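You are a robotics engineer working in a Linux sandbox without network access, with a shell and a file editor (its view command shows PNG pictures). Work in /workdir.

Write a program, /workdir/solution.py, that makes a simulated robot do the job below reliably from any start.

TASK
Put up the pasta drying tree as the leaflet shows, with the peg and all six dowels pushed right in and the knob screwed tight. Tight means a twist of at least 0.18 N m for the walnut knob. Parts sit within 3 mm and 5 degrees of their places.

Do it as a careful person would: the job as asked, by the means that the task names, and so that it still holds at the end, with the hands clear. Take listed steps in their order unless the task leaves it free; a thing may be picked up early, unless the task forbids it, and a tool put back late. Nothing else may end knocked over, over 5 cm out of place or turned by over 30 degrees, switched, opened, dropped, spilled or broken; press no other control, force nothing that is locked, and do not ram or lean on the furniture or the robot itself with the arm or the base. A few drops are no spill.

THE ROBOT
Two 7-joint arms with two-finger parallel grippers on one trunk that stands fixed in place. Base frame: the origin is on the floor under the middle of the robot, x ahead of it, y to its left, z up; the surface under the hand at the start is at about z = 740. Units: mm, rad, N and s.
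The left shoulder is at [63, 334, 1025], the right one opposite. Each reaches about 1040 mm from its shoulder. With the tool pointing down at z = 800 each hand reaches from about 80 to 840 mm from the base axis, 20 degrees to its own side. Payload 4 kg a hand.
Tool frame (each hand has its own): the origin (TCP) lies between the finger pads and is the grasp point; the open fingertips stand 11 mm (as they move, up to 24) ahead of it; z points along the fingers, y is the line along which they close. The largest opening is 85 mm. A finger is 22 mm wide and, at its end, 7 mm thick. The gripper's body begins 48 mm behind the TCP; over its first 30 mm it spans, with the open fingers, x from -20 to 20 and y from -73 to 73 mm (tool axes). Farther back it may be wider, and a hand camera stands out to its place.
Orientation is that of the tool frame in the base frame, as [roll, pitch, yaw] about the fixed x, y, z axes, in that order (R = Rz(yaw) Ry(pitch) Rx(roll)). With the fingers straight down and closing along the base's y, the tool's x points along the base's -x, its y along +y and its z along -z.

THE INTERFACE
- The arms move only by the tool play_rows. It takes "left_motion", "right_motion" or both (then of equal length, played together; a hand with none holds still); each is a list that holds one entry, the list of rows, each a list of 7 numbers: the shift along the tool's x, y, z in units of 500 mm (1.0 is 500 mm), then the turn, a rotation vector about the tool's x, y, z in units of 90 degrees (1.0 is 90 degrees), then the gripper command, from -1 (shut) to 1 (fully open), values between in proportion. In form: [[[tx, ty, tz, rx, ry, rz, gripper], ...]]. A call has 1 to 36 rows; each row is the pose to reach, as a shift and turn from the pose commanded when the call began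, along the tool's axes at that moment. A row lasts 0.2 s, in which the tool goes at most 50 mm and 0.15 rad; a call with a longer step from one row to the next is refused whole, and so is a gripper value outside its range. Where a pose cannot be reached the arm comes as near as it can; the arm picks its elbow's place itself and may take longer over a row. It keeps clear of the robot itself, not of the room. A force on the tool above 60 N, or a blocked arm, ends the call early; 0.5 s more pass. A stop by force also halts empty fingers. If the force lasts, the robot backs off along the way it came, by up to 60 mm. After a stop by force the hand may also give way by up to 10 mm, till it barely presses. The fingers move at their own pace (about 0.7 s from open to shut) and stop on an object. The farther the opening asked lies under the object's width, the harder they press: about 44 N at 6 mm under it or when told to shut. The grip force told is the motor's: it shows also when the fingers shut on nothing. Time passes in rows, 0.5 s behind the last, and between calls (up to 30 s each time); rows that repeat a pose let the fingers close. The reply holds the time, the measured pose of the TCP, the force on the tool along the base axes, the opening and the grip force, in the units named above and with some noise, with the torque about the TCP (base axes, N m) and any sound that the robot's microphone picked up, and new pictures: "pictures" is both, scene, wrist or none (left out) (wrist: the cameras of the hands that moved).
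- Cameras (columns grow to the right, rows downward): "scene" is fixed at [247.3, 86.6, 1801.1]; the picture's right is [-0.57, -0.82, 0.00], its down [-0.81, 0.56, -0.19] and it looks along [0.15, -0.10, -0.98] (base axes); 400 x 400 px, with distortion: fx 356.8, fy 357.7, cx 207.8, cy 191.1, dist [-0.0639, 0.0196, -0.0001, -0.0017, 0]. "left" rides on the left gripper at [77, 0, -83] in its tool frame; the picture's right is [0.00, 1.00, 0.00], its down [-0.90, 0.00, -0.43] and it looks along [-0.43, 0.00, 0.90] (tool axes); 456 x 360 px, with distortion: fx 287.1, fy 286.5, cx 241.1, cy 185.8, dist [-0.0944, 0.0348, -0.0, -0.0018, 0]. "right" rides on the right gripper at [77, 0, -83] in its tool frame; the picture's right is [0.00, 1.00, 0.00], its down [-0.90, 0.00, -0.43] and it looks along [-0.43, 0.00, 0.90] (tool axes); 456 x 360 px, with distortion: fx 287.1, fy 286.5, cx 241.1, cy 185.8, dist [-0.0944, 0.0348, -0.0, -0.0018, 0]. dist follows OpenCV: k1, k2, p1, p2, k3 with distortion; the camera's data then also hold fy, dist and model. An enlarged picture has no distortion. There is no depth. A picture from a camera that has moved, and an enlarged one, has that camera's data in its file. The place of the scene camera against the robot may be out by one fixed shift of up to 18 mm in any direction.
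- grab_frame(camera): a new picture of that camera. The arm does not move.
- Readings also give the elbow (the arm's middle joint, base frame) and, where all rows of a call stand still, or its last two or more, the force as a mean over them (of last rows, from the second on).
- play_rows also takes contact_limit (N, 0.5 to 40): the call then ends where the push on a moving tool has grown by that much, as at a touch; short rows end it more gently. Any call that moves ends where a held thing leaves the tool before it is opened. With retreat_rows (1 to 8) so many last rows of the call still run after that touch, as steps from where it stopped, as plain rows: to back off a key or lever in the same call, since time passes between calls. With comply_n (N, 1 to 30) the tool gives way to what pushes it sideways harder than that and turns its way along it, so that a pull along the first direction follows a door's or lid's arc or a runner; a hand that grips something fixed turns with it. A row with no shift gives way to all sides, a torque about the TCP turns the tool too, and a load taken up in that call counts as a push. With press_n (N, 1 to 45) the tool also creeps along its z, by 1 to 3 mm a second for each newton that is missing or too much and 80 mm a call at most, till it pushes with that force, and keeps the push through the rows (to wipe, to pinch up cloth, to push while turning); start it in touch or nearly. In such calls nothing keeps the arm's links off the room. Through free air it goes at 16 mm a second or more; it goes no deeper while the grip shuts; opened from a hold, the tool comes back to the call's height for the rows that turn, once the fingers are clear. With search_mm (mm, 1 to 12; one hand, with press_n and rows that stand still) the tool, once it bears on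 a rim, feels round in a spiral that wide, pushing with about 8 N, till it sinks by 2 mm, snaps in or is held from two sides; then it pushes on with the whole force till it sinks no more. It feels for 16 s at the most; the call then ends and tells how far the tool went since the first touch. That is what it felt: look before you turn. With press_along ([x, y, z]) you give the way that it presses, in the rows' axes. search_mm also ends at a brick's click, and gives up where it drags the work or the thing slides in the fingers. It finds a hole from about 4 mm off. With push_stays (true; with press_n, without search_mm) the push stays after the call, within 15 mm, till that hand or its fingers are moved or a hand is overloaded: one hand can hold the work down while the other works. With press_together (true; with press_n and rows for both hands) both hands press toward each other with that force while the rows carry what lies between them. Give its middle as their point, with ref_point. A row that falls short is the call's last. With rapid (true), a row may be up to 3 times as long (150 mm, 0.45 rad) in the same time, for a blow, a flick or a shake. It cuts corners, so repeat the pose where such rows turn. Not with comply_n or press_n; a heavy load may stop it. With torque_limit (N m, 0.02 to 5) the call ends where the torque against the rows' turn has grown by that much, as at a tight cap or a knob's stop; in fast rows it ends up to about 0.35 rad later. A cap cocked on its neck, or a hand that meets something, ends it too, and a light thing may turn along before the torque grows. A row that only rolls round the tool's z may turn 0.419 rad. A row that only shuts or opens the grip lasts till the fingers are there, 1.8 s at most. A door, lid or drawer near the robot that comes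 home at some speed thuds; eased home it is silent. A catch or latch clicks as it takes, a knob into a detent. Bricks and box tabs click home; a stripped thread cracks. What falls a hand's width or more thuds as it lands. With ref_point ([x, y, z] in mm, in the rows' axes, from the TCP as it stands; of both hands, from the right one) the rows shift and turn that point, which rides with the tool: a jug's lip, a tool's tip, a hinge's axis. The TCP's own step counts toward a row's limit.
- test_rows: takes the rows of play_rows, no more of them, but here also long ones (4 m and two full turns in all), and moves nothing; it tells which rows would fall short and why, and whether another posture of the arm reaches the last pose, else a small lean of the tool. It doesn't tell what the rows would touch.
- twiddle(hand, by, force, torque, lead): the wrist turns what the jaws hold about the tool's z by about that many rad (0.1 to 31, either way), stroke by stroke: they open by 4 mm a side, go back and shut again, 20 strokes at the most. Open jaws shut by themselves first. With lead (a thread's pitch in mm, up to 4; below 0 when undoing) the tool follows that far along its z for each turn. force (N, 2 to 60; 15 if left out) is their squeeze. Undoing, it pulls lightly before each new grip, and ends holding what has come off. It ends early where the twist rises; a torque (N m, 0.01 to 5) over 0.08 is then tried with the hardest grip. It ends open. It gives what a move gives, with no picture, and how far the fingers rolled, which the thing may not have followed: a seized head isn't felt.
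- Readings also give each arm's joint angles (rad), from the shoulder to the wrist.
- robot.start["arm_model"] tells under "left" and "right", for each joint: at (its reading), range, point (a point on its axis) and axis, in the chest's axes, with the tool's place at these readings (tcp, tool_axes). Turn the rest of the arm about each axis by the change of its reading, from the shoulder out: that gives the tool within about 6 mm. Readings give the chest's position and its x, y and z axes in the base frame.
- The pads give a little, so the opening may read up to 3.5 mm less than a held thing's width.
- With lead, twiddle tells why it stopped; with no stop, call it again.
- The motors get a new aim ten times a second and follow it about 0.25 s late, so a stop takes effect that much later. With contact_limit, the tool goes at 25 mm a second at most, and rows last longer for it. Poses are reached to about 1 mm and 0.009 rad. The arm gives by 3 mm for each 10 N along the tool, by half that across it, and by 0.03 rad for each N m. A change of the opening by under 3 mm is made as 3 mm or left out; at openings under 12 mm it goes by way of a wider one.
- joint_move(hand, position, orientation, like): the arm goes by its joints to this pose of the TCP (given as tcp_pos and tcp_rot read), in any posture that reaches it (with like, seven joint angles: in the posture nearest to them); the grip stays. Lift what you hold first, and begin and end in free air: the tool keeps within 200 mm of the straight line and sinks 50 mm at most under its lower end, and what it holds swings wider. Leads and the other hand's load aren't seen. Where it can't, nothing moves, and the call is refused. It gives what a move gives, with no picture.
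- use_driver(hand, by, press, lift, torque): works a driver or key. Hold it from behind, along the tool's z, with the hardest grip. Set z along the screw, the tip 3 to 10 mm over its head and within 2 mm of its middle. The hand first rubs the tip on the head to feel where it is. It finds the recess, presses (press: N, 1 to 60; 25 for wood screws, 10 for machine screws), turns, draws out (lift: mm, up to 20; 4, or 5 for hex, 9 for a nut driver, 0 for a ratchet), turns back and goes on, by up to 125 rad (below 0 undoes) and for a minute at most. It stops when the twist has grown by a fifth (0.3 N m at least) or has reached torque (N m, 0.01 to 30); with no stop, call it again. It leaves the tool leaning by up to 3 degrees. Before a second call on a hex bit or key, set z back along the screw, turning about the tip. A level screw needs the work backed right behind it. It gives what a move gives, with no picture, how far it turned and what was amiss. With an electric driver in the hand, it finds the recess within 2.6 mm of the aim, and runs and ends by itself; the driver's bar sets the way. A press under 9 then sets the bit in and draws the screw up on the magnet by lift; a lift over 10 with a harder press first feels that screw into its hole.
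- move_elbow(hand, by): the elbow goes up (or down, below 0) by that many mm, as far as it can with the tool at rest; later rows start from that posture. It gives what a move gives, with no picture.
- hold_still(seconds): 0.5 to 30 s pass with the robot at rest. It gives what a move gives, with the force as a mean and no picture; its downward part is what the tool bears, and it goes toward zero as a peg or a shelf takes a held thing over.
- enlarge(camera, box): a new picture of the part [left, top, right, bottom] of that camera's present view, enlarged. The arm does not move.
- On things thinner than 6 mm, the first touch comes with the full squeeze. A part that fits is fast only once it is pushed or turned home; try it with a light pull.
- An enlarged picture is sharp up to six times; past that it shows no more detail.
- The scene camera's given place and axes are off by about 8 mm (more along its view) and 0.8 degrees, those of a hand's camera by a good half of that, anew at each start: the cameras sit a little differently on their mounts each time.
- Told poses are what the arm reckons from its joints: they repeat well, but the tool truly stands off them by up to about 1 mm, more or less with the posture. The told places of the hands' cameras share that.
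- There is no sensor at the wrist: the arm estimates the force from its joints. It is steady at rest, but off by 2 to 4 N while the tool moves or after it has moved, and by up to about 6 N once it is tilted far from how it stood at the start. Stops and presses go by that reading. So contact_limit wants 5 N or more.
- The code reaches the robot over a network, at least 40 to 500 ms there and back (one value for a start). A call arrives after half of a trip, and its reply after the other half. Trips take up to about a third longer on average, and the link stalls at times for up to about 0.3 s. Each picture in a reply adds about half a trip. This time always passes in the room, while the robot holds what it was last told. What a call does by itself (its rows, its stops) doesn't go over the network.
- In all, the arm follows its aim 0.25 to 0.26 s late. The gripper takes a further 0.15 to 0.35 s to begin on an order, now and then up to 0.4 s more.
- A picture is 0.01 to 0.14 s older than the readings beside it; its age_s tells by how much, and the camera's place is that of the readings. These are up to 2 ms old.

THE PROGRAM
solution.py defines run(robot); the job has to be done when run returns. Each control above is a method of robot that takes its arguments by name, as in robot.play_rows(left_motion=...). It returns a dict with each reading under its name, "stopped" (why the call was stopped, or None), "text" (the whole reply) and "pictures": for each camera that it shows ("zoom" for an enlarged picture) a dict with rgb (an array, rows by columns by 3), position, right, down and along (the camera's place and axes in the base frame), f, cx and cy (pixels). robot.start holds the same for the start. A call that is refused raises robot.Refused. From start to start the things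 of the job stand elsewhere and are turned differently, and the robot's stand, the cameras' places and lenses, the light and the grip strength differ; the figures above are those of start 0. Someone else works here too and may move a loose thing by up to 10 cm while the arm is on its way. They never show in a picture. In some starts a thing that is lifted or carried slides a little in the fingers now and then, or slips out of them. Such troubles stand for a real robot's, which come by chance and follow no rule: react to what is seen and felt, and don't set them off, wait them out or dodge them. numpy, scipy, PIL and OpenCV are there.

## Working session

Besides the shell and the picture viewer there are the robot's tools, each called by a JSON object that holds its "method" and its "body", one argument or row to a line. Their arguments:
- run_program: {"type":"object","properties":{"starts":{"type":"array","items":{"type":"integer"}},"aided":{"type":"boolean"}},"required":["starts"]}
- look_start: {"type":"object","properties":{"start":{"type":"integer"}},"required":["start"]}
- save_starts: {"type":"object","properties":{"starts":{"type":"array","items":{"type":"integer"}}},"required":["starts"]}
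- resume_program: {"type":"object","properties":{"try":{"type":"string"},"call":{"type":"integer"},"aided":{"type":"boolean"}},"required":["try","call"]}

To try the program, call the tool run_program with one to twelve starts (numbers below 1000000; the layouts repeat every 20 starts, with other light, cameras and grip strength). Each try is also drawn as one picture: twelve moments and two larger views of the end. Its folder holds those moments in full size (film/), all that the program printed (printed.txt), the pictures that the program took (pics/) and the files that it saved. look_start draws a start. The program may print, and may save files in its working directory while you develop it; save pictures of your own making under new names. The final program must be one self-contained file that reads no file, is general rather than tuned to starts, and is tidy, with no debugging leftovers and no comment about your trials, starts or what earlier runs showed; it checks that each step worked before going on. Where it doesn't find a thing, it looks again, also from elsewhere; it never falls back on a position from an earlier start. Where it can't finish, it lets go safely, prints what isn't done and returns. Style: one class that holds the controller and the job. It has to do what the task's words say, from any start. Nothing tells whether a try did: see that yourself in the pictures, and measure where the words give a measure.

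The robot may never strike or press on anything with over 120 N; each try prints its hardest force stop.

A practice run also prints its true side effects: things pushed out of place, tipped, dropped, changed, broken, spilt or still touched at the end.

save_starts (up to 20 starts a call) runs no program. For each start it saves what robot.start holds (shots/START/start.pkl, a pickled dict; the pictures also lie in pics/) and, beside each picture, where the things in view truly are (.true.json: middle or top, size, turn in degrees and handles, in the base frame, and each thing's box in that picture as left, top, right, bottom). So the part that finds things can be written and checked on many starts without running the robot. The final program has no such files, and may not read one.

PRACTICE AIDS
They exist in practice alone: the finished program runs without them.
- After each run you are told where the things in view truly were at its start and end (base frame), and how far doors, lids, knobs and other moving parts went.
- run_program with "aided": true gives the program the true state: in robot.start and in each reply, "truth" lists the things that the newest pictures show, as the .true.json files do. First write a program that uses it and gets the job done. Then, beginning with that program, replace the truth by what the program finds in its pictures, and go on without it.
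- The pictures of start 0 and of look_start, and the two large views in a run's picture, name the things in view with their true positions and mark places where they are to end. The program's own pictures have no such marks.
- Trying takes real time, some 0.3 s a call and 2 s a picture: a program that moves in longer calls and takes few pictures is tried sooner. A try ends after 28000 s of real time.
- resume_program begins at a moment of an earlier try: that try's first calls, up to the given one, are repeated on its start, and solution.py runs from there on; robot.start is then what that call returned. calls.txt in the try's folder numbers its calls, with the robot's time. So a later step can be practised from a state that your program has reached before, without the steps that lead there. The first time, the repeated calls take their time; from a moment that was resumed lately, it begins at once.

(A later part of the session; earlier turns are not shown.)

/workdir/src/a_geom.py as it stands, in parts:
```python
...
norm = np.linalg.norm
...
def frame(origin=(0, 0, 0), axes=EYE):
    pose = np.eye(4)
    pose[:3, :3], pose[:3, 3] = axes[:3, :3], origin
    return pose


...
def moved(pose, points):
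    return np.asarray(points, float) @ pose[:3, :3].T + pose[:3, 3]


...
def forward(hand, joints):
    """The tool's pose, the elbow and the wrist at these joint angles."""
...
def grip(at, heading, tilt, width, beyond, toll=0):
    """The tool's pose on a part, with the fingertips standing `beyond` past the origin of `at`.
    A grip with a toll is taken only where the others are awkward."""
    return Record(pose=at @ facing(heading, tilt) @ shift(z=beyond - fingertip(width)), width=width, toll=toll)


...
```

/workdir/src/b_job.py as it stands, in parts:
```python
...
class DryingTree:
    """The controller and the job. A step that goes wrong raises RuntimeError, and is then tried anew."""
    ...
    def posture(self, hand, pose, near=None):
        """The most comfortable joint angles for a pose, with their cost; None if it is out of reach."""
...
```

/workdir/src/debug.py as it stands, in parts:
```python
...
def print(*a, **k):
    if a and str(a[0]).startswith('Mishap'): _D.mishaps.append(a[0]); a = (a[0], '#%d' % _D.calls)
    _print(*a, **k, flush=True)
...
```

View /workdir/view/a.png

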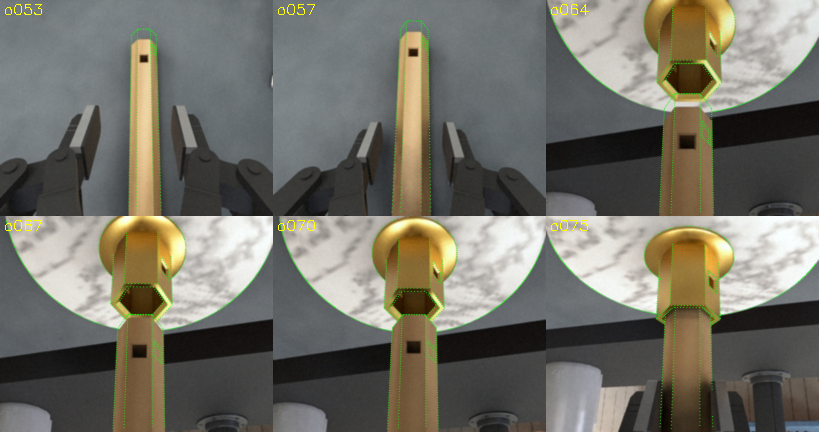

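```bash
cd /workdir && awk '/> fit_peg/{p=1} p' runs/022_start6/log.txt | head -75 | cut -c1-200; grep -n "6" layouts.txt | head -0; sed -n '1,400p' layouts.txt | head -60
```

```text
> fit_peg() #110
  > relay(right, peg) #110
    > travel(left, [ 290.  420. 1130.]) #110
    > carry(right, peg, .., ..) #110
      > pick(right, peg, .., ..) #110
        #111 r play [507.9, -98.8, 908.5] F[0.1, 2.4, -0.7] T[-0.55, 0.1, 0.04] op 36.0/0  stops so far: 1
        > travel(right, [ 460.7 -310.2  829.4]) #111
        fit #114 peg True score 0.88 at [ 458.4 -312.1  748.2] moved [-10.3  -1.5   0.2] rot [ 0.   0.  -0.7]
        #115 r play [450.9, -311.7, 814.6] F[0.8, 2.1, -1.3] T[-0.44, 0.26, 0.13] op 36.0/0  stops so far: 1
        #116 r play [450.4, -311.2, 769.1] F[-1.1, 0.9, -0.9] T[-0.28, -0.14, 0.22] op 36.0/0 {'contact_limit': 8.0} stops so far: 1
        fit #118 peg True score 0.87 at [ 458.6 -312.   748.1] moved [ 0.2  0.  -0. ] rot [ 0.  -0.  -0.1]
        #119 r play [450.3, -311.0, 769.2] F[0.0, 0.7, -1.3] T[-0.28, 0.03, 0.09] op 16.0/38  stops so far: 1
        #120 r play [450.5, -311.2, 798.9] F[-0.3, 1.2, -1.7] T[-0.23, 0.1, 0.01] op 16.0/38  stops so far: 1
      > put_down(right, [ 440.9 -291.   748. ]) #120
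        > travel(right, [ 440.9 -291.7  794.1]) #120
          #121 r join [444.3, -299.1, 807.1] F[-0.4, 1.1, -1.1] T[-0.19, 0.08, 0.06] op 6.4/37 {'like': [-0.76, 0.64, -0.76, 2.06, -0.03, 0.59, -1.54], 'got': [-0.4, 0.87, -0.57, 1.64, 0.22, 1.13, -0.
          !! the peg has left the fingers
        !! the peg has left the fingers
      !! the peg has left the fingers
    !! the peg has left the fingers
  !! the peg has left the fingers
Mishap: the peg has left the fingers. #121
> take_stock() #121
  > free_hands() #121
    > travel(left, [ 290.  420. 1130.]) #121
    #122 r play [445.4, -299.3, 1110.4] F[-1.2, 1.2, -1.3] T[-0.29, -0.01, -0.06] op 6.4/36  stops so far: 1
    > travel(right, [ 290. -440. 1130.]) #122
  > find_tree() #123
    #124 r play [290.3, -440.2, 1130.1] F[-0.2, 0.7, -0.5] T[-0.17, 0.0, 0.05] op 85.2/0  heard: thud, thud stops so far: 1
    > travel(right, [ 500.  -20. 1110.]) #124
    > travel(right, [ 450.  -60. 1110.]) #127
    > travel(right, [ 540. -170. 1110.]) #130
    > travel(right, [ 290. -440. 1130.]) #135
  > survey() #136
    > search(left, ..) #136
      #137 l play [290.1, 419.8, 1130.0] F[-0.8, 1.4, 0.0] T[-0.42, -0.09, 0.12] op 85.2/0  stops so far: 1
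      > travel(left, [ 480.  330. 1110.]) #137
      seen #140 {'dowel 1': [529.0, 237.0, 761.0], 'dowel 2': [511.0, 207.0, 761.0], 'dowel 3': [547.0, 266.0, 761.0], 'dowel 4': [496.0, 176.0, 761.0], 'dowel 5': [581.0, 325.0, 761.0], 'dowel 6': [5
      > travel(left, [ 540.  230. 1110.]) #140
      seen #143 {}
    > travel(left, [ 290.  420. 1130.]) #143
    > search(right, ..) #144
      #145 r play [289.9, -440.2, 1129.9] F[-1.4, 0.9, -2.4] T[-0.26, -0.07, 0.12] op 85.2/0  stops so far: 1
      > travel(right, [ 390. -170. 1110.]) #145
      seen #148 {'head': [485.0, -418.0, 753.0]}
      > travel(right, [ 540. -170. 1110.]) #148
      seen #151 {'knob': [775.0, -272.0, 754.0]}
      > travel(right, [ 450.  -60. 1110.]) #151
      seen #154 {}
      > travel(right, [ 560. -330. 1110.]) #154
      seen #157 {}
      > travel(right, [ 400. -360. 1110.]) #157
      seen #160 {}
      > travel(right, [ 500.  -20. 1110.]) #160
      seen #163 {}
      > travel(right, [ 450. -320. 1110.]) #163
      seen #166 {}
    > travel(right, [ 290. -440. 1130.]) #166
> fit_peg() #167
  > search(right, .., ..) #167
    #168 r play [290.4, -440.0, 1130.6] F[-1.0, 0.3, -0.8] T[-0.1, -0.13, 0.07] op 85.2/0  stops so far: 1
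    > travel(right, [ 500.  -20. 1110.]) #168
    seen #171 {'peg': [346.0, 1.0, 748.0]}
  > bring(right, peg, 8) #171
    > pick(right, peg, .., ..) #171
      #172 r play [499.9, -20.0, 1109.8] F[-1.0, 0.9, -1.6] T[-0.29, -0.27, 0.07] op 36.4/0  stops so far: 1
      > travel(right, [353.5  32.8 828.7]) #172
      fit #175 peg False score 0.18 at [345.8   1.2 748. ] moved [0. 0. 0.] rot [-0. -0. -0.]
      > search(right, .., ..) #175
        #176 r play [353.8, 32.8, 828.8] F[0.5, 1.5, -1.8] T[-0.21, 0.2, 0.09] op 85.2/0  stops so far: 1
        > travel(right, [ 450.  -60. 1110.]) #176
        seen #179 {'peg': [288.0, -61.0, 748.0]}
      #180 r play [450.0, -60.6, 1109.7] F[0.1, 1.4, -0.4] T[-0.33, 0.06, 0.04] op 36.4/0  stops so far: 1
      > travel(right, [299.3 -30.3 828.7]) #180
      fit #183 peg False score 0.12 at [288.3 -60.9 748. ] moved [0. 0. 0.] rot [ 0. -0.  0.]
== 0 L [519.9, 351.0, 1033.7] R [525.5, -138.5, 1021.7] chest [0.0, 0.1, 1024.9] cam [ 247.3   86.6 1801.1]
    beech dowel [351.0, 300.0, 761.0] [150.0, 10.0, 10.0] 5.0 6 [755.0, 766.0]
    beech post [633.0, -284.0, 751.0] [25.0, 22.0, 228.0] 9.0 90 [740.0, 762.0]
    dowel rest [358.0, 215.0, 750.0] [210.0, 120.0, 21.0] -85.0 0 [740.0, 761.0]
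    leaflet [856.0, -99.0, 873.0] [420.0, 193.0, 265.0] -109.0 0 [740.0, 1005.0]
    marble foot [521.0, -22.0, 773.0] [160.0, 160.0, 66.0] -9.0 0 [740.0, 806.0]
    walnut head [390.0, -310.0, 753.0] [67.0, 58.0, 26.0] 130.0 0 [740.0, 766.0]
    walnut knob [381.0, -102.0, 754.0] [30.0, 30.0, 29.0] -141.0 0 [740.0, 769.0]
    walnut peg [473.0, -151.0, 748.0] [16.0, 62.0, 16.0] -90.0 0 [740.0, 756.0]
== 1 L [470.7, 448.9, 1070.0] R [530.3, -119.1, 1021.5] chest [-0.1, 0.0, 1024.9] cam [ 218.2 -881.2 1696.8]
    beech dowel [483.0, 272.0, 761.0] [150.0, 10.0, 10.0] -38.0 6 [755.0, 766.0]
    beech post [615.0, -192.0, 751.0] [25.0, 22.0, 228.0] 8.0 90 [740.0, 762.0]
    dowel rest [535.0, 338.0, 750.0] [210.0, 120.0, 21.0] -128.0 0 [740.0, 761.0]
    leaflet [841.0, 27.0, 873.0] [420.0, 193.0, 265.0] -74.0 0 [740.0, 1005.0]
    marble foot [450.0, 19.0, 773.0] [160.0, 160.0, 66.0] -92.0 0 [740.0, 806.0]
    walnut head [340.0, -276.0, 753.0] [67.0, 58.0, 26.0] 167.0 0 [740.0, 766.0]
    walnut knob [470.0, -128.0, 754.0] [30.0, 30.0, 29.0] -101.0 0 [740.0, 769.0]
    walnut peg [291.0, -19.0, 748.0] [16.0, 62.0, 16.0] 21.0 0 [740.0, 756.0]
== 2 L [493.5, 227.2, 1017.9] R [429.1, -164.7, 1075.7] chest [0.1, -0.1, 1024.9] cam [  44.2 -681.5 1369.1]
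    beech dowel [494.0, 129.0, 761.0] [150.0, 10.0, 10.0] -26.0 6 [755.0, 766.0]
    beech post [417.0, -358.0, 751.0] [25.0, 22.0, 228.0] 22.0 90 [740.0, 762.0]
    dowel rest [530.0, 205.0, 750.0] [210.0, 120.0, 21.0] -116.0 0 [740.0, 761.0]
    marble foot [380.0, -53.0, 773.0] [160.0, 160.0, 66.0] -166.0 0 [740.0, 806.0]
    walnut head [614.0, -59.0, 753.0] [67.0, 58.0, 26.0] -110.0 0 [740.0, 766.0]
    walnut knob [547.0, -317.0, 754.0] [30.0, 30.0, 29.0] 54.0 0 [740.0, 769.0]
    walnut peg [447.0, -201.0, 748.0] [16.0, 62.0, 16.0] 34.0 0 [740.0, 756.0]
== 3 L [414.4, 199.0, 1076.1] R [452.1, -81.4, 1055.5] chest [0.2, -0.1, 1024.9] cam [ 490.5  747.4 1386.4]
    beech dowel [502.0, 346.0, 761.0] [150.0, 10.0, 10.0] 7.0 6 [755.0, 766.0]
    beech post [698.0, -193.0, 751.0] [25.0, 22.0, 228.0] -1.0 90 [740.0, 762.0]
    dowel rest [512.0, 262.0, 750.0] [210.0, 120.0, 21.0] -83.0 0 [740.0, 761.0]
    marble foot [429.0, 50.0, 773.0] [160.0, 160.0, 66.0] 89.0 0 [740.0, 806.0]
    walnut head [577.0, -56.0, 753.0] [67.0, 58.0, 26.0] 122.0 0 [740.0, 766.0]
    walnut knob [496.0, -163.0, 754.0] [30.0, 30.0, 29.0] -93.0 0 [740.0, 769.0]
    walnut peg [420.0, -281.0, 748.0] [16.0, 62.0, 16.0] 51.0 0 [740.0, 756.0]
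== 4 L [498.5, 421.6, 1082.8] R [375.9, -18.1, 1055.1] chest [0.0, -0.1, 1024.8] cam [  49.9  686.5 1408.7]
    beech dowel [486.0, 436.0, 761.0] [150.0, 10.0, 10.0] 18.0 6 [755.0, 766.0]
    beech post [524.0, -268.0, 751.0] [25.0, 22.0, 228.0] -12.0 90 [740.0, 762.0]
    dowel rest [513.0, 355.0, 750.0] [210.0, 120.0, 21.0] -72.0 0 [740.0, 761.0]
    marble foot [549.0, 26.0, 773.0] [160.0, 160.0, 66.0] 160.0 0 [740.0, 806.0]
    walnut head [331.0, 50.0, 753.0] [67.0, 58.0, 26.0] -43.0 0 [740.0, 766.0]
    walnut knob [651.0, -123.0, 754.0] [30.0, 30.0, 29.0] 111.0 0 [740.0, 769.0]
    walnut peg [337.0, -82.0, 748.0] [16.0, 62.0, 16.0] 43.0 0 [740.0, 756.0]
== 5 L [483.0, 248.9, 1067.2] R [491.4, -231.0, 1055.4] chest [0.1, 0.2, 1024.8] cam [ 254.2 -696.5 1459.8]
    beech dowel [366.0, 166.0, 761.0] [150.0, 10.0, 10.0] -13.0 6 [755.0, 766.0]
    beech post [507.0, -325.0, 751.0] [25.0, 22.0, 228.0] 3.0 90 [740.0, 762.0]
    dowel rest [386.0, 248.0, 750.0] [210.0, 120.0, 21.0] -103.0 0 [740.0, 761.0]
    leaflet [847.0, -114.0, 873.0] [420.0, 193.0, 265.0] -81.0 0 [740.0, 1005.0]
    marble foot [517.0, -3.0, 773.0] [160.0, 160.0, 66.0] 126.0 0 [740.0, 806.0]
    walnut head [343.0, 76.0, 753.0] [67.0, 58.0, 26.0] -75.0 0 [740.0, 766.0]
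    walnut knob [666.0, -338.0, 754.0] [30.0, 30.0, 29.0] -67.0 0 [740.0, 769.0]
    walnut peg [406.0, -285.0, 748.0] [16.0, 62.0, 16.0] 40.0 0 [740.0, 756.0]
== 6 L [513.1, 179.2, 1040.5] R [488.4, -240.7, 1069.3] chest [-0.1, -0.3, 1024.8] cam [ 209.1 -692.2 1911.8]
    beech dowel [494.0, 181.0, 761.0] [150.0, 10.0, 10.0] -30.0 6 [755.0, 766.0]
    beech post [640.0, -306.0, 751.0] [25.0, 22.0, 228.0] -1.0 90 [740.0, 762.0]
    dowel rest [536.0, 254.0, 750.0] [210.0, 120.0, 21.0] -120.0 0 [740.0, 761.0]
    marble foot [698.0, -56.0, 773.0] [160.0, 160.0, 66.0] 46.0 0 [740.0, 806.0]
    walnut head [485.0, -19.0, 753.0] [67.0, 58.0, 26.0] -54.0 0 [740.0, 766.0]
    walnut knob [770.0, -274.0, 754.0] [30.0, 30.0, 29.0] -166.0 0 [740.0, 769.0]
    walnut peg [458.0, -311.0, 748.0] [16.0, 62.0, 16.0] -97.0 0 [740.0, 756.0]
== 7 L [429.2, 333.9, 1086.1] R [533.7, -102.8, 1016.7] chest [-0.1, -0.0, 1024.9] cam [ -184.1 -1271.7  1716.1]
```

```bash
cd /workdir && grep -n "blocked" -B22 runs/022_start2/log.txt | cut -c1-250 | head -90
```

```text
308-    > push_by_end(..) #257
309-      #258 l play [337.2, 92.8, 1019.1] F[0.9, 0.0, 1.4] T[0.12, 0.08, 0.16] op 0.0/31 
310-      > travel(left, [320.8 136.7 983.7]) #258
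311-      #261 l play [326.3, 120.0, 983.5] F[0.6, 0.0, 2.3] T[0.19, 0.11, 0.17] op 0.0/28 {'contact_limit': 6.0} stopped in row 12 (left hand): TOUCH
312-      #262 l play [326.1, 119.2, 984.5] F[-0.8, 6.3, 2.1] T[0.24, 0.12, 0.17] op 0.0/28 {'press_n': 7.0, 'press_together': 1.0, 'ref_point': [0.0, 0.0, 0.0]}
313-      squeeze 7 span 226.3 L [326.1 119.2 984.5] R [392.3 -97.2 989.4] FL [-0.8  6.3  2.1] FR [-2.5 -9.4  2.9]
314-      depth dowel 2 7.0
315-      > squeeze_in(.., 6.964251395401206, 21, 45) #262
316-        #263 l play [325.8, 118.9, 982.8] F[-6.0, 20.0, 1.8] T[0.28, 0.0, 0.18] op 0.0/28 {'press_n': 21.0, 'press_together': 1.0, 'ref_point': [0.0, 0.0, 0.0]}
317-        squeeze 21 span 225.4 L [325.8 118.9 982.8] R [392.3 -96.5 989.8] FL [-6.  20.   1.8] FR [  1.8 -21.6   4.2]
318-        #264 l play [327.0, 117.2, 984.5] F[-7.4, 22.2, 1.1] T[0.36, -0.19, 0.16] op 0.0/28 {'press_n': 25.0, 'press_together': 1.0, 'ref_point': [0.0, 0.0, 0.0]}
319-        squeeze 25 span 223.2 L [327.  117.2 984.5] R [392.3 -96.2 989.8] FL [-7.4 22.2  1.1] FR [  2.2 -25.4   6.4]
320-        #265 l play [327.4, 115.1, 983.8] F[-8.2, 26.2, 1.5] T[0.45, 0.02, 0.08] op 0.0/28 {'press_n': 29.0, 'press_together': 1.0, 'ref_point': [0.0, 0.0, 0.0]}
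321-        squeeze 29 span 219.2 L [327.4 115.1 983.8] R [392.1 -94.3 989.9] FL [-8.2 26.2  1.5] FR [  4.6 -29.4  11.3]
322-        #266 l play [327.3, 115.3, 983.9] F[-8.2, 26.5, 1.6] T[0.45, 0.02, 0.07] op 0.0/28 {'press_n': 29.0, 'press_together': 1.0, 'ref_point': [0.0, 0.0, 0.0]}
323-        squeeze 29 span 219.0 L [327.3 115.3 983.9] R [391.7 -94.  990. ] FL [-8.2 26.5  1.6] FR [  4.9 -29.6  11.6]
324-        #267 l play [327.0, 114.9, 984.8] F[-8.3, 29.4, 1.8] T[0.54, 0.13, 0.18] op 0.0/28 {'press_n': 33.0, 'press_together': 1.0, 'ref_point': [0.0, 0.0, 0.0]}
325-        squeeze 33 span 218.0 L [327.  114.9 984.8] R [391.4 -93.4 990.3] FL [-8.3 29.4  1.8] FR [  7.2 -33.1  12.5]
326-        #268 l play [324.3, 116.2, 984.7] F[-8.1, 29.2, 2.6] T[0.82, 0.1, 0.08] op 0.0/28 {'press_n': 37.0, 'press_together': 1.0, 'ref_point': [0.0, 0.0, 0.0]}
327-        squeeze 37 span 217.2 L [324.3 116.2 984.7] R [390.5 -90.7 990.1] FL [-8.1 29.2  2.6] FR [  8.2 -36.9  16.8]
328-        #269 l play [322.0, 116.6, 985.7] F[-7.6, 29.6, 2.4] T[0.95, 0.15, 0.07] op 0.0/28 {'press_n': 41.0, 'press_together': 1.0, 'ref_point': [0.0, 0.0, 0.0]}
329-        squeeze 41 span 215.7 L [322.  116.6 985.7] R [391.6 -87.6 989.6] FL [-7.6 29.6  2.4] FR [  7.3 -43.4  15.5]
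330:        #270 l play [320.9, 114.6, 984.8] F[0.8, -2.0, 3.0] T[0.26, -0.1, 0.17] op 0.0/30 {'press_n': 45.0, 'press_together': 1.0, 'ref_point': [0.0, 0.0, 0.0]} stops so far: 1 stopped in row 6 (left hand): the arm was blocked; the commanded pose
331:        !! the hands were stopped: stopped in row 6 (left hand): the arm was blocked; the commanded pose is now the measured one
332:      !! the hands were stopped: stopped in row 6 (left hand): the arm was blocked; the commanded pose is now the measured one
333:    !! the hands were stopped: stopped in row 6 (left hand): the arm was blocked; the commanded pose is now the measured one
334:  !! the hands were stopped: stopped in row 6 (left hand): the arm was blocked; the commanded pose is now the measured one
335:Mishap: the hands were stopped: stopped in row 6 (left hand): the arm was blocked; the commanded pose is now the measured one. #270
--
391-    fit #316 dowel 2 True score 0.87 at [351.3  32.2 968. ] moved [-0.1  0.2  0.1] rot [0.1 0.  0. ]
392-    depth dowel 2 16.1
393-    > push_by_end(..) #316
394-      #317 l play [334.5, 95.4, 1018.6] F[0.9, 0.4, 3.1] T[0.23, 0.02, -0.15] op 0.0/31  stops so far: 1
395-      > travel(left, [319.  127.8 982.5]) #317
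396-      #320 l play [322.3, 113.6, 982.9] F[0.0, -0.5, 2.1] T[0.06, -0.12, 0.08] op 0.0/30 {'contact_limit': 6.0} stops so far: 1 stopped in row 10 (left hand): TOUCH
397-      #321 l play [322.9, 113.0, 983.3] F[-2.2, 5.3, 2.3] T[0.13, -0.26, 0.14] op 0.0/27 {'press_n': 7.0, 'press_together': 1.0, 'ref_point': [0.0, 0.0, 0.0]} stops so far: 1
398-      squeeze 7 span 217.9 L [322.9 113.  983.3] R [392.6 -93.4 990.5] FL [-2.2  5.3  2.3] FR [-0.5 -9.4  2.5]
399-      depth dowel 2 16.1
400-      > squeeze_in(.., 16.083786171284416, 21, 45) #321
401-        #322 l play [323.9, 112.7, 982.9] F[-7.4, 20.2, 3.6] T[0.36, -0.41, 0.2] op 0.0/27 {'press_n': 21.0, 'press_together': 1.0, 'ref_point': [0.0, 0.0, 0.0]} stops so far: 1
402-        squeeze 21 span 216.7 L [323.9 112.7 982.9] R [392.4 -92.9 990.4] FL [-7.4 20.2  3.6] FR [  3.9 -21.1   5.1]
403-        #323 l play [322.6, 112.4, 982.5] F[-7.5, 23.8, 3.8] T[0.5, -0.18, 0.15] op 0.0/28 {'press_n': 25.0, 'press_together': 1.0, 'ref_point': [0.0, 0.0, 0.0]} stops so far: 1
404-        squeeze 25 span 216.5 L [322.6 112.4 982.5] R [392.8 -92.4 990.8] FL [-7.5 23.8  3.8] FR [  3.7 -25.2   6.1]
405-        #324 l play [323.0, 112.3, 983.3] F[-8.4, 27.4, 3.4] T[0.49, -0.12, 0.14] op 0.0/28 {'press_n': 29.0, 'press_together': 1.0, 'ref_point': [0.0, 0.0, 0.0]} stops so far: 1
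406-        squeeze 29 span 216.3 L [323.  112.3 983.3] R [392.7 -92.5 990.7] FL [-8.4 27.4  3.4] FR [  5.1 -28.9   8.5]
407-        #325 l play [323.3, 111.9, 983.0] F[-9.8, 30.4, 3.4] T[0.54, -0.14, 0.15] op 0.0/28 {'press_n': 33.0, 'press_together': 1.0, 'ref_point': [0.0, 0.0, 0.0]} stops so far: 1
408-        squeeze 33 span 215.5 L [323.3 111.9 983. ] R [392.6 -92.2 990.8] FL [-9.8 30.4  3.4] FR [  6.  -32.5   8.4]
409-        #326 l play [320.3, 113.2, 983.4] F[-7.9, 30.0, 1.5] T[0.86, -0.14, 0.18] op 0.0/28 {'press_n': 37.0, 'press_together': 1.0, 'ref_point': [0.0, 0.0, 0.0]} stops so far: 1
410-        squeeze 37 span 214.0 L [320.3 113.2 983.4] R [391.1 -88.8 991.2] FL [-7.9 30.   1.5] FR [  8.  -38.5  11.2]
411-        #327 l play [319.9, 113.5, 983.7] F[-7.5, 30.3, 1.4] T[0.93, -0.07, 0.22] op 0.0/28 {'press_n': 41.0, 'press_together': 1.0, 'ref_point': [0.0, 0.0, 0.0]} stops so far: 1
412-        squeeze 41 span 213.3 L [319.9 113.5 983.7] R [392.1 -87.2 991.7] FL [-7.5 30.3  1.4] FR [  5.9 -42.4  15.8]
413:        #328 l play [318.6, 111.4, 984.5] F[0.9, -0.8, 2.1] T[0.16, -0.05, 0.37] op 0.0/30 {'press_n': 45.0, 'press_together': 1.0, 'ref_point': [0.0, 0.0, 0.0]} stops so far: 2 stopped in row 6 (left hand): the arm was blocked; the commanded pos
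414:        !! the hands were stopped: stopped in row 6 (left hand): the arm was blocked; the commanded pose is now the measured one
415:      !! the hands were stopped: stopped in row 6 (left hand): the arm was blocked; the commanded pose is now the measured one
416:    !! the hands were stopped: stopped in row 6 (left hand): the arm was blocked; the commanded pose is now the measured one
417:  !! the hands were stopped: stopped in row 6 (left hand): the arm was blocked; the commanded pose is now the measured one
418:Mishap: the hands were stopped: stopped in row 6 (left hand): the arm was blocked; the commanded pose is now the measured one. #328
```

```bash
cd /workdir && grep -n "#121 r join" runs/022_start6/log.txt; sed -n 118,126p runs/022_start6/calls.txt | cut -c1-250; for s in 0 12 14 2; do echo == $s; grep -h "squeeze [0-9]\|> start_dowel\|> push_by_end\|depth dowel" runs/022_start$s/log.txt | sed 's/^ *//' | awk '/^>/{printf "\n%s %s | ", $2, $3} /^depth/{printf "(d %s) ", $3} /^squeeze/{printf "%s:%s ", $2, $4}' ; echo; done
```

```text
127:          #121 r join [444.3, -299.1, 807.1] F[-0.4, 1.1, -1.1] T[-0.19, 0.08, 0.06] op 6.4/37 {'like': [-0.76, 0.64, -0.76, 2.06, -0.03, 0.59, -1.54], 'got': [-0.4, 0.87, -0.57, 1.64, 0.22, 1.13, -0.7]} stops so far: 1 stopped (right hand): the held thing left the tool; the commanded pose is now the measured one
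118 282.4 s enlarge
119 284.2 s play_rows
120 285.4 s play_rows
121 287.4 s joint_move
122 290.7 s play_rows
123 297.1 s joint_move
124 299.0 s play_rows
125 305.7 s joint_move
126 306.7 s hold_still
== 0

start_dowel(dowel 1) | 7:173.3 (d 1) 14:168.4 14:162.8 18:159.6 22:159.4 1:160.8 (d 1) 
start_dowel(dowel 3) | 7:177.4 (d 3) 14:176.4 18:176.2 22:173.8 26:163.1 26:163.0 1:164.4 (d 3) 
start_dowel(dowel 5) | 7:173.6 (d 5) 14:172.7 18:170.1 18:165.9 18:163.6 22:159.9 26:159.8 1:161.4 (d 5) 
start_dowel(dowel 2) | 7:173.2 (d 2) 14:172.6 18:172.4 22:171.5 26:167.8 26:163.2 27:160.7 27:160.4 1:161.7 (d 2) 
push_by_end(..) #385 | 7:217.8 (d 2) 21:216.3 25:215.9 1:218.1 (d 2) 
start_dowel(dowel 6) | 7:173.5 (d 6) 14:173.6 18:173.1 22:171.3 26:162.0 26:160.0 26:160.1 1:161.1 (d 6) 
start_dowel(dowel 4) | 7:173.0 (d 4) 14:172.6 18:172.2 22:172.0 26:170.8 26:167.8 26:164.5 26:163.2 26:162.6 26:162.3 1:163.8 (d 4) 
push_by_end(..) #497 | 7:218.5 (d 4) 21:217.3 25:216.7 29:214.1 33:213.6 1:216.3 (d 4) 
== 12

start_dowel(dowel 4) | 7:171.3 (d 4) 14:168.5 14:166.9 17:158.3 17:157.8 17:157.8 1:158.6 (d 4) 
start_dowel(dowel 3) | 7:171.7 (d 3) 14:170.0 17:164.5 17:161.3 17:159.9 17:158.8 17:157.9 17:157.9 1:159.4 (d 3) 
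start_dowel(dowel 1) | 7:171.5 (d 1) 14:169.7 17:159.4 17:157.8 17:157.8 1:159.0 (d 1) 
start_dowel(dowel 5) | 7:171.4 (d 5) 14:170.8 18:167.7 18:166.2 18:165.3 18:164.2 18:163.0 18:162.7 1:163.9 (d 5) 
push_by_end(..) #421 | 7:218.3 (d 5) 21:212.5 25:212.4 1:214.2 (d 5) 
start_dowel(dowel 6) | 7:171.9 (d 6) 14:171.2 17:171.2 1:172.0 (d 6) 
push_by_end(..) #482 | 7:225.4 (d 6) 21:224.4 25:223.9 29:212.2 33:211.7 1:214.7 (d 6) 
start_dowel(dowel 2) | 7:167.1 (d 2) 14:163.7 14:161.7 17:154.4 1:155.1 (d 2) 
push_by_end(..) #543 | 7:214.1 (d 2) 21:212.2 25:212.0 1:213.8 (d 2) 
== 14

start_dowel(dowel 2) | 7:172.3 (d 2) 14:171.9 18:166.3 18:161.0 18:159.0 18:159.1 1:160.1 (d 2) 
start_dowel(dowel 4) | 7:171.5 (d 4) 14:164.6 14:159.4 18:158.5 18:158.6 1:159.6 (d 4) 
start_dowel(dowel 1) | 7:172.7 (d 1) 14:171.3 18:163.9 18:159.9 18:159.3 18:159.3 1:160.0 (d 1) 
start_dowel(dowel 3) | 7:172.7 (d 3) 14:172.1 18:170.7 18:170.6 1:171.7 (d 3) 
push_by_end(..) #360 | 7:226.1 (d 3) 21:218.0 21:213.9 25:213.7 1:215.5 (d 3) 
start_dowel(dowel 5) | 7:172.8 (d 5) 14:172.1 18:171.9 1:173.1 (d 5) 
push_by_end(..) #420 | 7:227.7 (d 5) 21:224.9 21:222.9 25:213.9 29:213.5 1:215.9 (d 5) 
start_dowel(dowel 6) | 7:171.7 (d 6) 14:166.8 14:162.4 18:158.6 18:158.6 1:159.4 (d 6) 
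== 2

start_dowel(dowel 5) | 7:175.4 (d 5) 14:169.5 14:169.6 18:169.3 22:168.8 22:168.7 1:170.4 (d 5) 
push_by_end(..) #189 | 7:224.8 (d 5) 21:223.7 25:223.3 29:216.1 29:214.7 33:212.4 37:211.9 1:214.4 (d 5) 
start_dowel(dowel 2) | 7:172.0 (d 2) 14:171.4 18:171.1 22:170.5 23:170.7 1:171.5 (d 2) 
push_by_end(..) #257 | 7:226.3 (d 2) 21:225.4 25:223.2 29:219.2 29:219.0 33:218.0 37:217.2 41:215.7 (d 2) 
push_by_end(..) #302 | 7:218.2 (d 2) 21:216.9 25:216.4 1:218.5 (d 2) 
push_by_end(..) #316 | 7:217.9 (d 2) 21:216.7 25:216.5 29:216.3 33:215.5 37:214.0 41:213.3 (d 2) 
start_dowel(dowel 1) | 7:171.9 (d 1) 14:171.2 18:170.5 22:162.7 22:158.1 22:158.1 1:159.3 (d 1) 
start_dowel(dowel 3) | 7:171.2 (d 3) 14:170.7 18:170.3 22:170.6 23:170.4 1:171.4 (d 3) 
push_by_end(..) #459 | 7:225.8 (d 3) 21:224.9 25:224.6 29:221.7 29:220.0 33:211.9 37:212.0 1:214.9 (d 3) 
start_dowel(dowel 6) | 7:171.2 (d 6) 14:169.1 18:158.6 22:158.0 1:159.3 (d 6) 
start_dowel(dowel 4) | 7:171.6 (d 4) 14:170.8 18:170.5 22:168.9 23:166.9 23:164.7 23:164.2 1:165.7 (d 4) 
push_by_end(..) #571 | 7:221.5 (d 4) 21:220.1 25:214.9 29:212.3 33:212.1 1:215.5 (d 4) 
```

View /workdir/runs/022_start6/film.png

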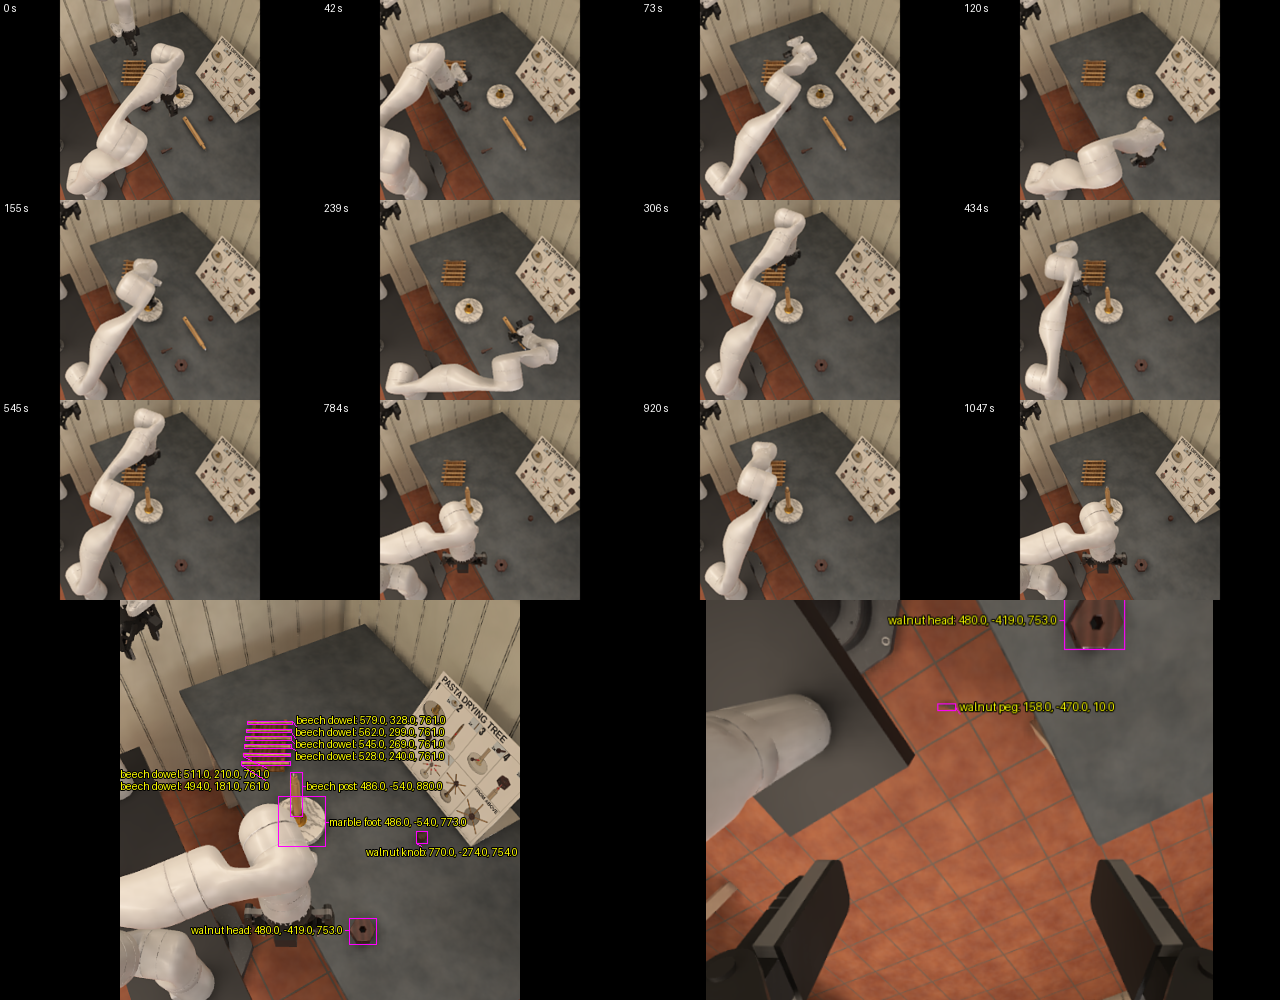

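```bash
cd /workdir && cat st.py; grep -n "left the fingers" -B6 runs/022_start12/log.txt | head -12 | cut -c1-330; cat > q1.py <<'E'
import glob,re,pickle
src=open('src/a_geom.py').read()+'\n'+open('src/b_job.py').read()
exec(src)
np.set_printoptions(precision=2,suppress=True,linewidth=200)
job=DryingTree.__new__(DryingTree); job.where={}
def torques(hand,j,F):
    T,e,w=forward(hand,j); a=(w-e)/norm(w-e); b=np.cross(a,T[:3,2]); b/=norm(b)
    m=np.cross(moved(T,[0,0,20])-w,F)/1000
    return np.array([a@m,b@m])
for spot in [(382,-46),(336,45),(470,-10),(520,-20),(436,-57),(500,35),(560,60),(560,-90)]:
    c=np.r_[spot,969.]; d=np.array([np.cos(np.radians(105)),np.sin(np.radians(105)),0])
    out=[]
    for tilt in (0,48,60,72,85):
        p=grip(frame(c+172*d),105,-tilt,0,0).pose if tilt else grip(frame(c+172*d),-75,0,0,9).pose
        s=job.posture('left',p)
        out.append('%d: %s'%(tilt,'none' if s is None else 'c%.1f %s'%(s.cost,torques('left',s.joints,-40*d))))
    print(spot,'L',' | '.join(out))
    out=[]
    for head,tilt in ((105,10),(105,25),(-75,-10),(-75,-30),(-75,-45)):
        p=grip(frame(c-29*d),head,tilt,15,2).pose
        s=job.posture('right',p)
        out.append('%d/%d: %s'%(head,tilt,'none' if s is None else 'c%.1f %s'%(s.cost,torques('right',s.joints,40*d))))
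    print(spot,'R',' | '.join(out))
E
python3 q1.py; grep -h "squeeze 3[3-9]\|squeeze 4" runs/0{19,20,21,22}*/log.txt | sed 's/^ *//' | cut -c1-160 | head -50
```

```text
import pickle,time,sys,glob
exec(open('src/a_geom.py').read()); exec(open('src/b_job.py').read())
np.set_printoptions(precision=2,suppress=True,linewidth=200)
def load(f):
    j=DryingTree.__new__(DryingTree); j.__dict__.update(pickle.load(open(glob.glob(f)[0],'rb'))[0]); return j
41-        fit #40 foot True score 0.93 at [413.1 -71.7 766.3] moved [0.  0.1 0.1] rot [0.1 0.  0. ]
42-        #41 r play [413.2, -71.6, 808.1] F[-0.3, 0.2, 0.7] T[-0.21, -0.11, -0.05] op 30.8/28 
43-        #42 r play [412.9, -72.1, 838.2] F[-1.8, 1.0, -16.1] T[-0.21, -0.28, 0.02] op 30.8/29 
44-      > put_down(right, [440. -55. 740.]) #42
45-        > travel(right, [439.9 -55.1 832.8]) #42
46-          #43 r join [437.5, -56.3, 833.6] F[-0.9, -0.2, 0.3] T[0.16, -0.18, 0.11] op 0.0/22 {'like': [0.21, 0.73, -0.67, 1.72, 0.55, 0.89, 0.36], 'got': [0.22, 0.72, -0.64, 1.73, 0.54, 0.87, 0.04]} stopped (right hand): the held thing left the tool; the commanded pose is now the measured one
47:          !! the foot has left the fingers
48:        !! the foot has left the fingers
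49:      !! the foot has left the fingers
50:    !! the foot has left the fingers
51:  !! the foot has left the fingers
52:Mishap: the foot has left the fingers. #43
(382, -46) L 0: c0.1 [ -6.23 -11.16] | 48: c1.3 [-4.17  3.58] | 60: none | 72: none | 85: none
(382, -46) R 105/10: c0.0 [ 9.47 -7.46] | 105/25: c0.0 [ 9.44 -3.01] | -75/-10: c0.0 [ 9.47 -7.46] | -75/-30: c0.0 [ 9.08 -1.34] | -75/-45: c0.0 [7.11 2.75]
(336, 45) L 0: c0.1 [ -5.96 -11.35] | 48: none | 60: none | 72: none | 85: none
(336, 45) R 105/10: c0.0 [ 7.54 -9.81] | 105/25: c0.0 [ 7.76 -6.03] | -75/-10: c0.0 [ 7.54 -9.81] | -75/-30: c0.0 [ 7.56 -4.21] | -75/-45: c0.0 [6.02 1.61]
(470, -10) L 0: c0.0 [ -6.93 -10.8 ] | 48: c0.2 [-5.08  2.97] | 60: c0.5 [-3.12  5.26] | 72: c1.2 [-1.07  3.91] | 85: c1.3 [-0.    1.15]
(470, -10) R 105/10: c0.0 [10.53 -6.53] | 105/25: c0.0 [10.17 -2.93] | -75/-10: c0.0 [10.53 -6.53] | -75/-30: c0.0 [ 9.77 -1.59] | -75/-45: c0.0 [7.77 1.88]
(520, -20) L 0: c0.0 [ -7.58 -10.4 ] | 48: c0.0 [-5.25  2.35] | 60: c0.1 [-3.43  4.91] | 72: c0.6 [-1.43  3.78] | 85: c0.6 [-0.17  1.14]
(520, -20) R 105/10: c0.0 [11.31 -5.5 ] | 105/25: c0.0 [10.79 -2.29] | -75/-10: c0.0 [11.31 -5.5 ] | -75/-30: c0.0 [10.34 -1.14] | -75/-45: c0.0 [8.27 1.74]
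(436, -57) L 0: c0.1 [ -7.01 -10.67] | 48: c0.6 [-4.15  3.  ] | 60: c1.1 [-2.48  5.64] | 72: none | 85: none
(436, -57) R 105/10: c0.0 [10.42 -6.25] | 105/25: c0.0 [10.12 -2.18] | -75/-10: c0.0 [10.42 -6.25] | -75/-30: c0.0 [ 9.7  -0.75] | -75/-45: c0.0 [7.63 2.62]
(500, 35) L 0: c0.0 [ -6.91 -10.93] | 48: c0.0 [-5.96  4.33] | 60: c0.1 [-3.65  4.93] | 72: c0.5 [-1.48  3.77] | 85: c0.9 [-0.15  1.14]
(500, 35) R 105/10: c0.0 [10.71 -6.67] | 105/25: c0.0 [10.29 -3.52] | -75/-10: c0.0 [10.71 -6.67] | -75/-30: c0.0 [ 9.89 -2.28] | -75/-45: c0.0 [7.93 1.17]
(560, 60) L 0: c0.0 [-8.33 -9.88] | 48: c0.0 [-6.52  3.81] | 60: c0.1 [-4.12  4.87] | 72: c0.1 [-1.99  3.52] | 85: c0.8 [-0.34  1.1 ]
(560, 60) R 105/10: c0.0 [11.48 -5.88] | 105/25: c0.0 [10.93 -3.37] | -75/-10: c0.0 [11.48 -5.88] | -75/-30: c0.0 [10.49 -2.36] | -75/-45: c0.0 [8.49 0.55]
(560, -90) L 0: c0.0 [ -7.26 -10.83] | 48: c0.0 [-4.69  1.16] | 60: c0.0 [-2.98  4.27] | 72: c0.2 [-1.43  3.69] | 85: c0.2 [-0.2   1.13]
(560, -90) R 105/10: c0.0 [12.13 -3.61] | 105/25: c0.0 [11.41 -0.68] | -75/-10: c0.0 [12.13 -3.61] | -75/-30: c0.0 [10.9   0.24] | -75/-45: c0.0 [8.69 2.27]
squeeze 33 span 173.1 R [513.9  55.5 983.8] FR [  5.2 -31.2   4.3]
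squeeze 36 span 172.1 R [513.8  56.3 983.6] FR [  4.5 -34.6   4.1]
squeeze 39 span 170.5 R [513.8  57.7 983.7] FR [  5.  -37.6   3.9]
squeeze 39 span 165.9 R [515.8  59.2 984.2] FR [  8.4 -36.1   3.5]
squeeze 33 span 212.7 L [460.9 213.  984.7] R [520.7   8.9 990.1] FL [-8.5 31.  -0.8] FR [  9.6 -32.3   9.5]
squeeze 33 span 213.6 L [479.3 150.4 983.9] R [537.1 -55.2 990.1] FL [-9.  30.8  0.1] FR [  6.4 -31.4   7.1]
squeeze 33 span 211.7 L [393.2 116.6 983.9] R [449.9 -87.4 990.6] FL [-8.6 30.1 -1. ] FR [  8.8 -33.    7.9]
squeeze 33 span 212.4 L [337.  114.9 984.2] R [390.6 -90.6 990.5] FL [-7.4 30.3  2.4] FR [  6.4 -34.4  11.4]
squeeze 37 span 211.9 L [335.6 115.3 983.6] R [389.9 -89.5 990.9] FL [-6.5 32.3  2.2] FR [  5.3 -37.7  14.3]
squeeze 33 span 218.0 L [327.  114.9 984.8] R [391.4 -93.4 990.3] FL [-8.3 29.4  1.8] FR [  7.2 -33.1  12.5]
squeeze 37 span 217.2 L [324.3 116.2 984.7] R [390.5 -90.7 990.1] FL [-8.1 29.2  2.6] FR [  8.2 -36.9  16.8]
squeeze 41 span 215.7 L [322.  116.6 985.7] R [391.6 -87.6 989.6] FL [-7.6 29.6  2.4] FR [  7.3 -43.4  15.5]
squeeze 33 span 215.5 L [323.3 111.9 983. ] R [392.6 -92.2 990.8] FL [-9.8 30.4  3.4] FR [  6.  -32.5   8.4]
squeeze 37 span 214.0 L [320.3 113.2 983.4] R [391.1 -88.8 991.2] FL [-7.9 30.   1.5] FR [  8.  -38.5  11.2]
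squeeze 41 span 213.3 L [319.9 113.5 983.7] R [392.1 -87.2 991.7] FL [-7.5 30.3  1.4] FR [  5.9 -42.4  15.8]
squeeze 33 span 211.9 L [336.4 119.9 983.8] R [393.4 -84.2 991.3] FL [-8.9 28.2  2.9] FR [  5.2 -32.7  10.2]
squeeze 37 span 212.0 L [335.  120.9 982.9] R [393.4 -82.9 991.5] FL [-9.1 31.5  2.7] FR [  8.4 -39.5  13.5]
squeeze 33 span 212.1 L [337.7 120.3 983.8] R [393.1 -84.4 990.4] FL [-9.2 30.8  2.6] FR [  6.2 -34.9   9.9]
```

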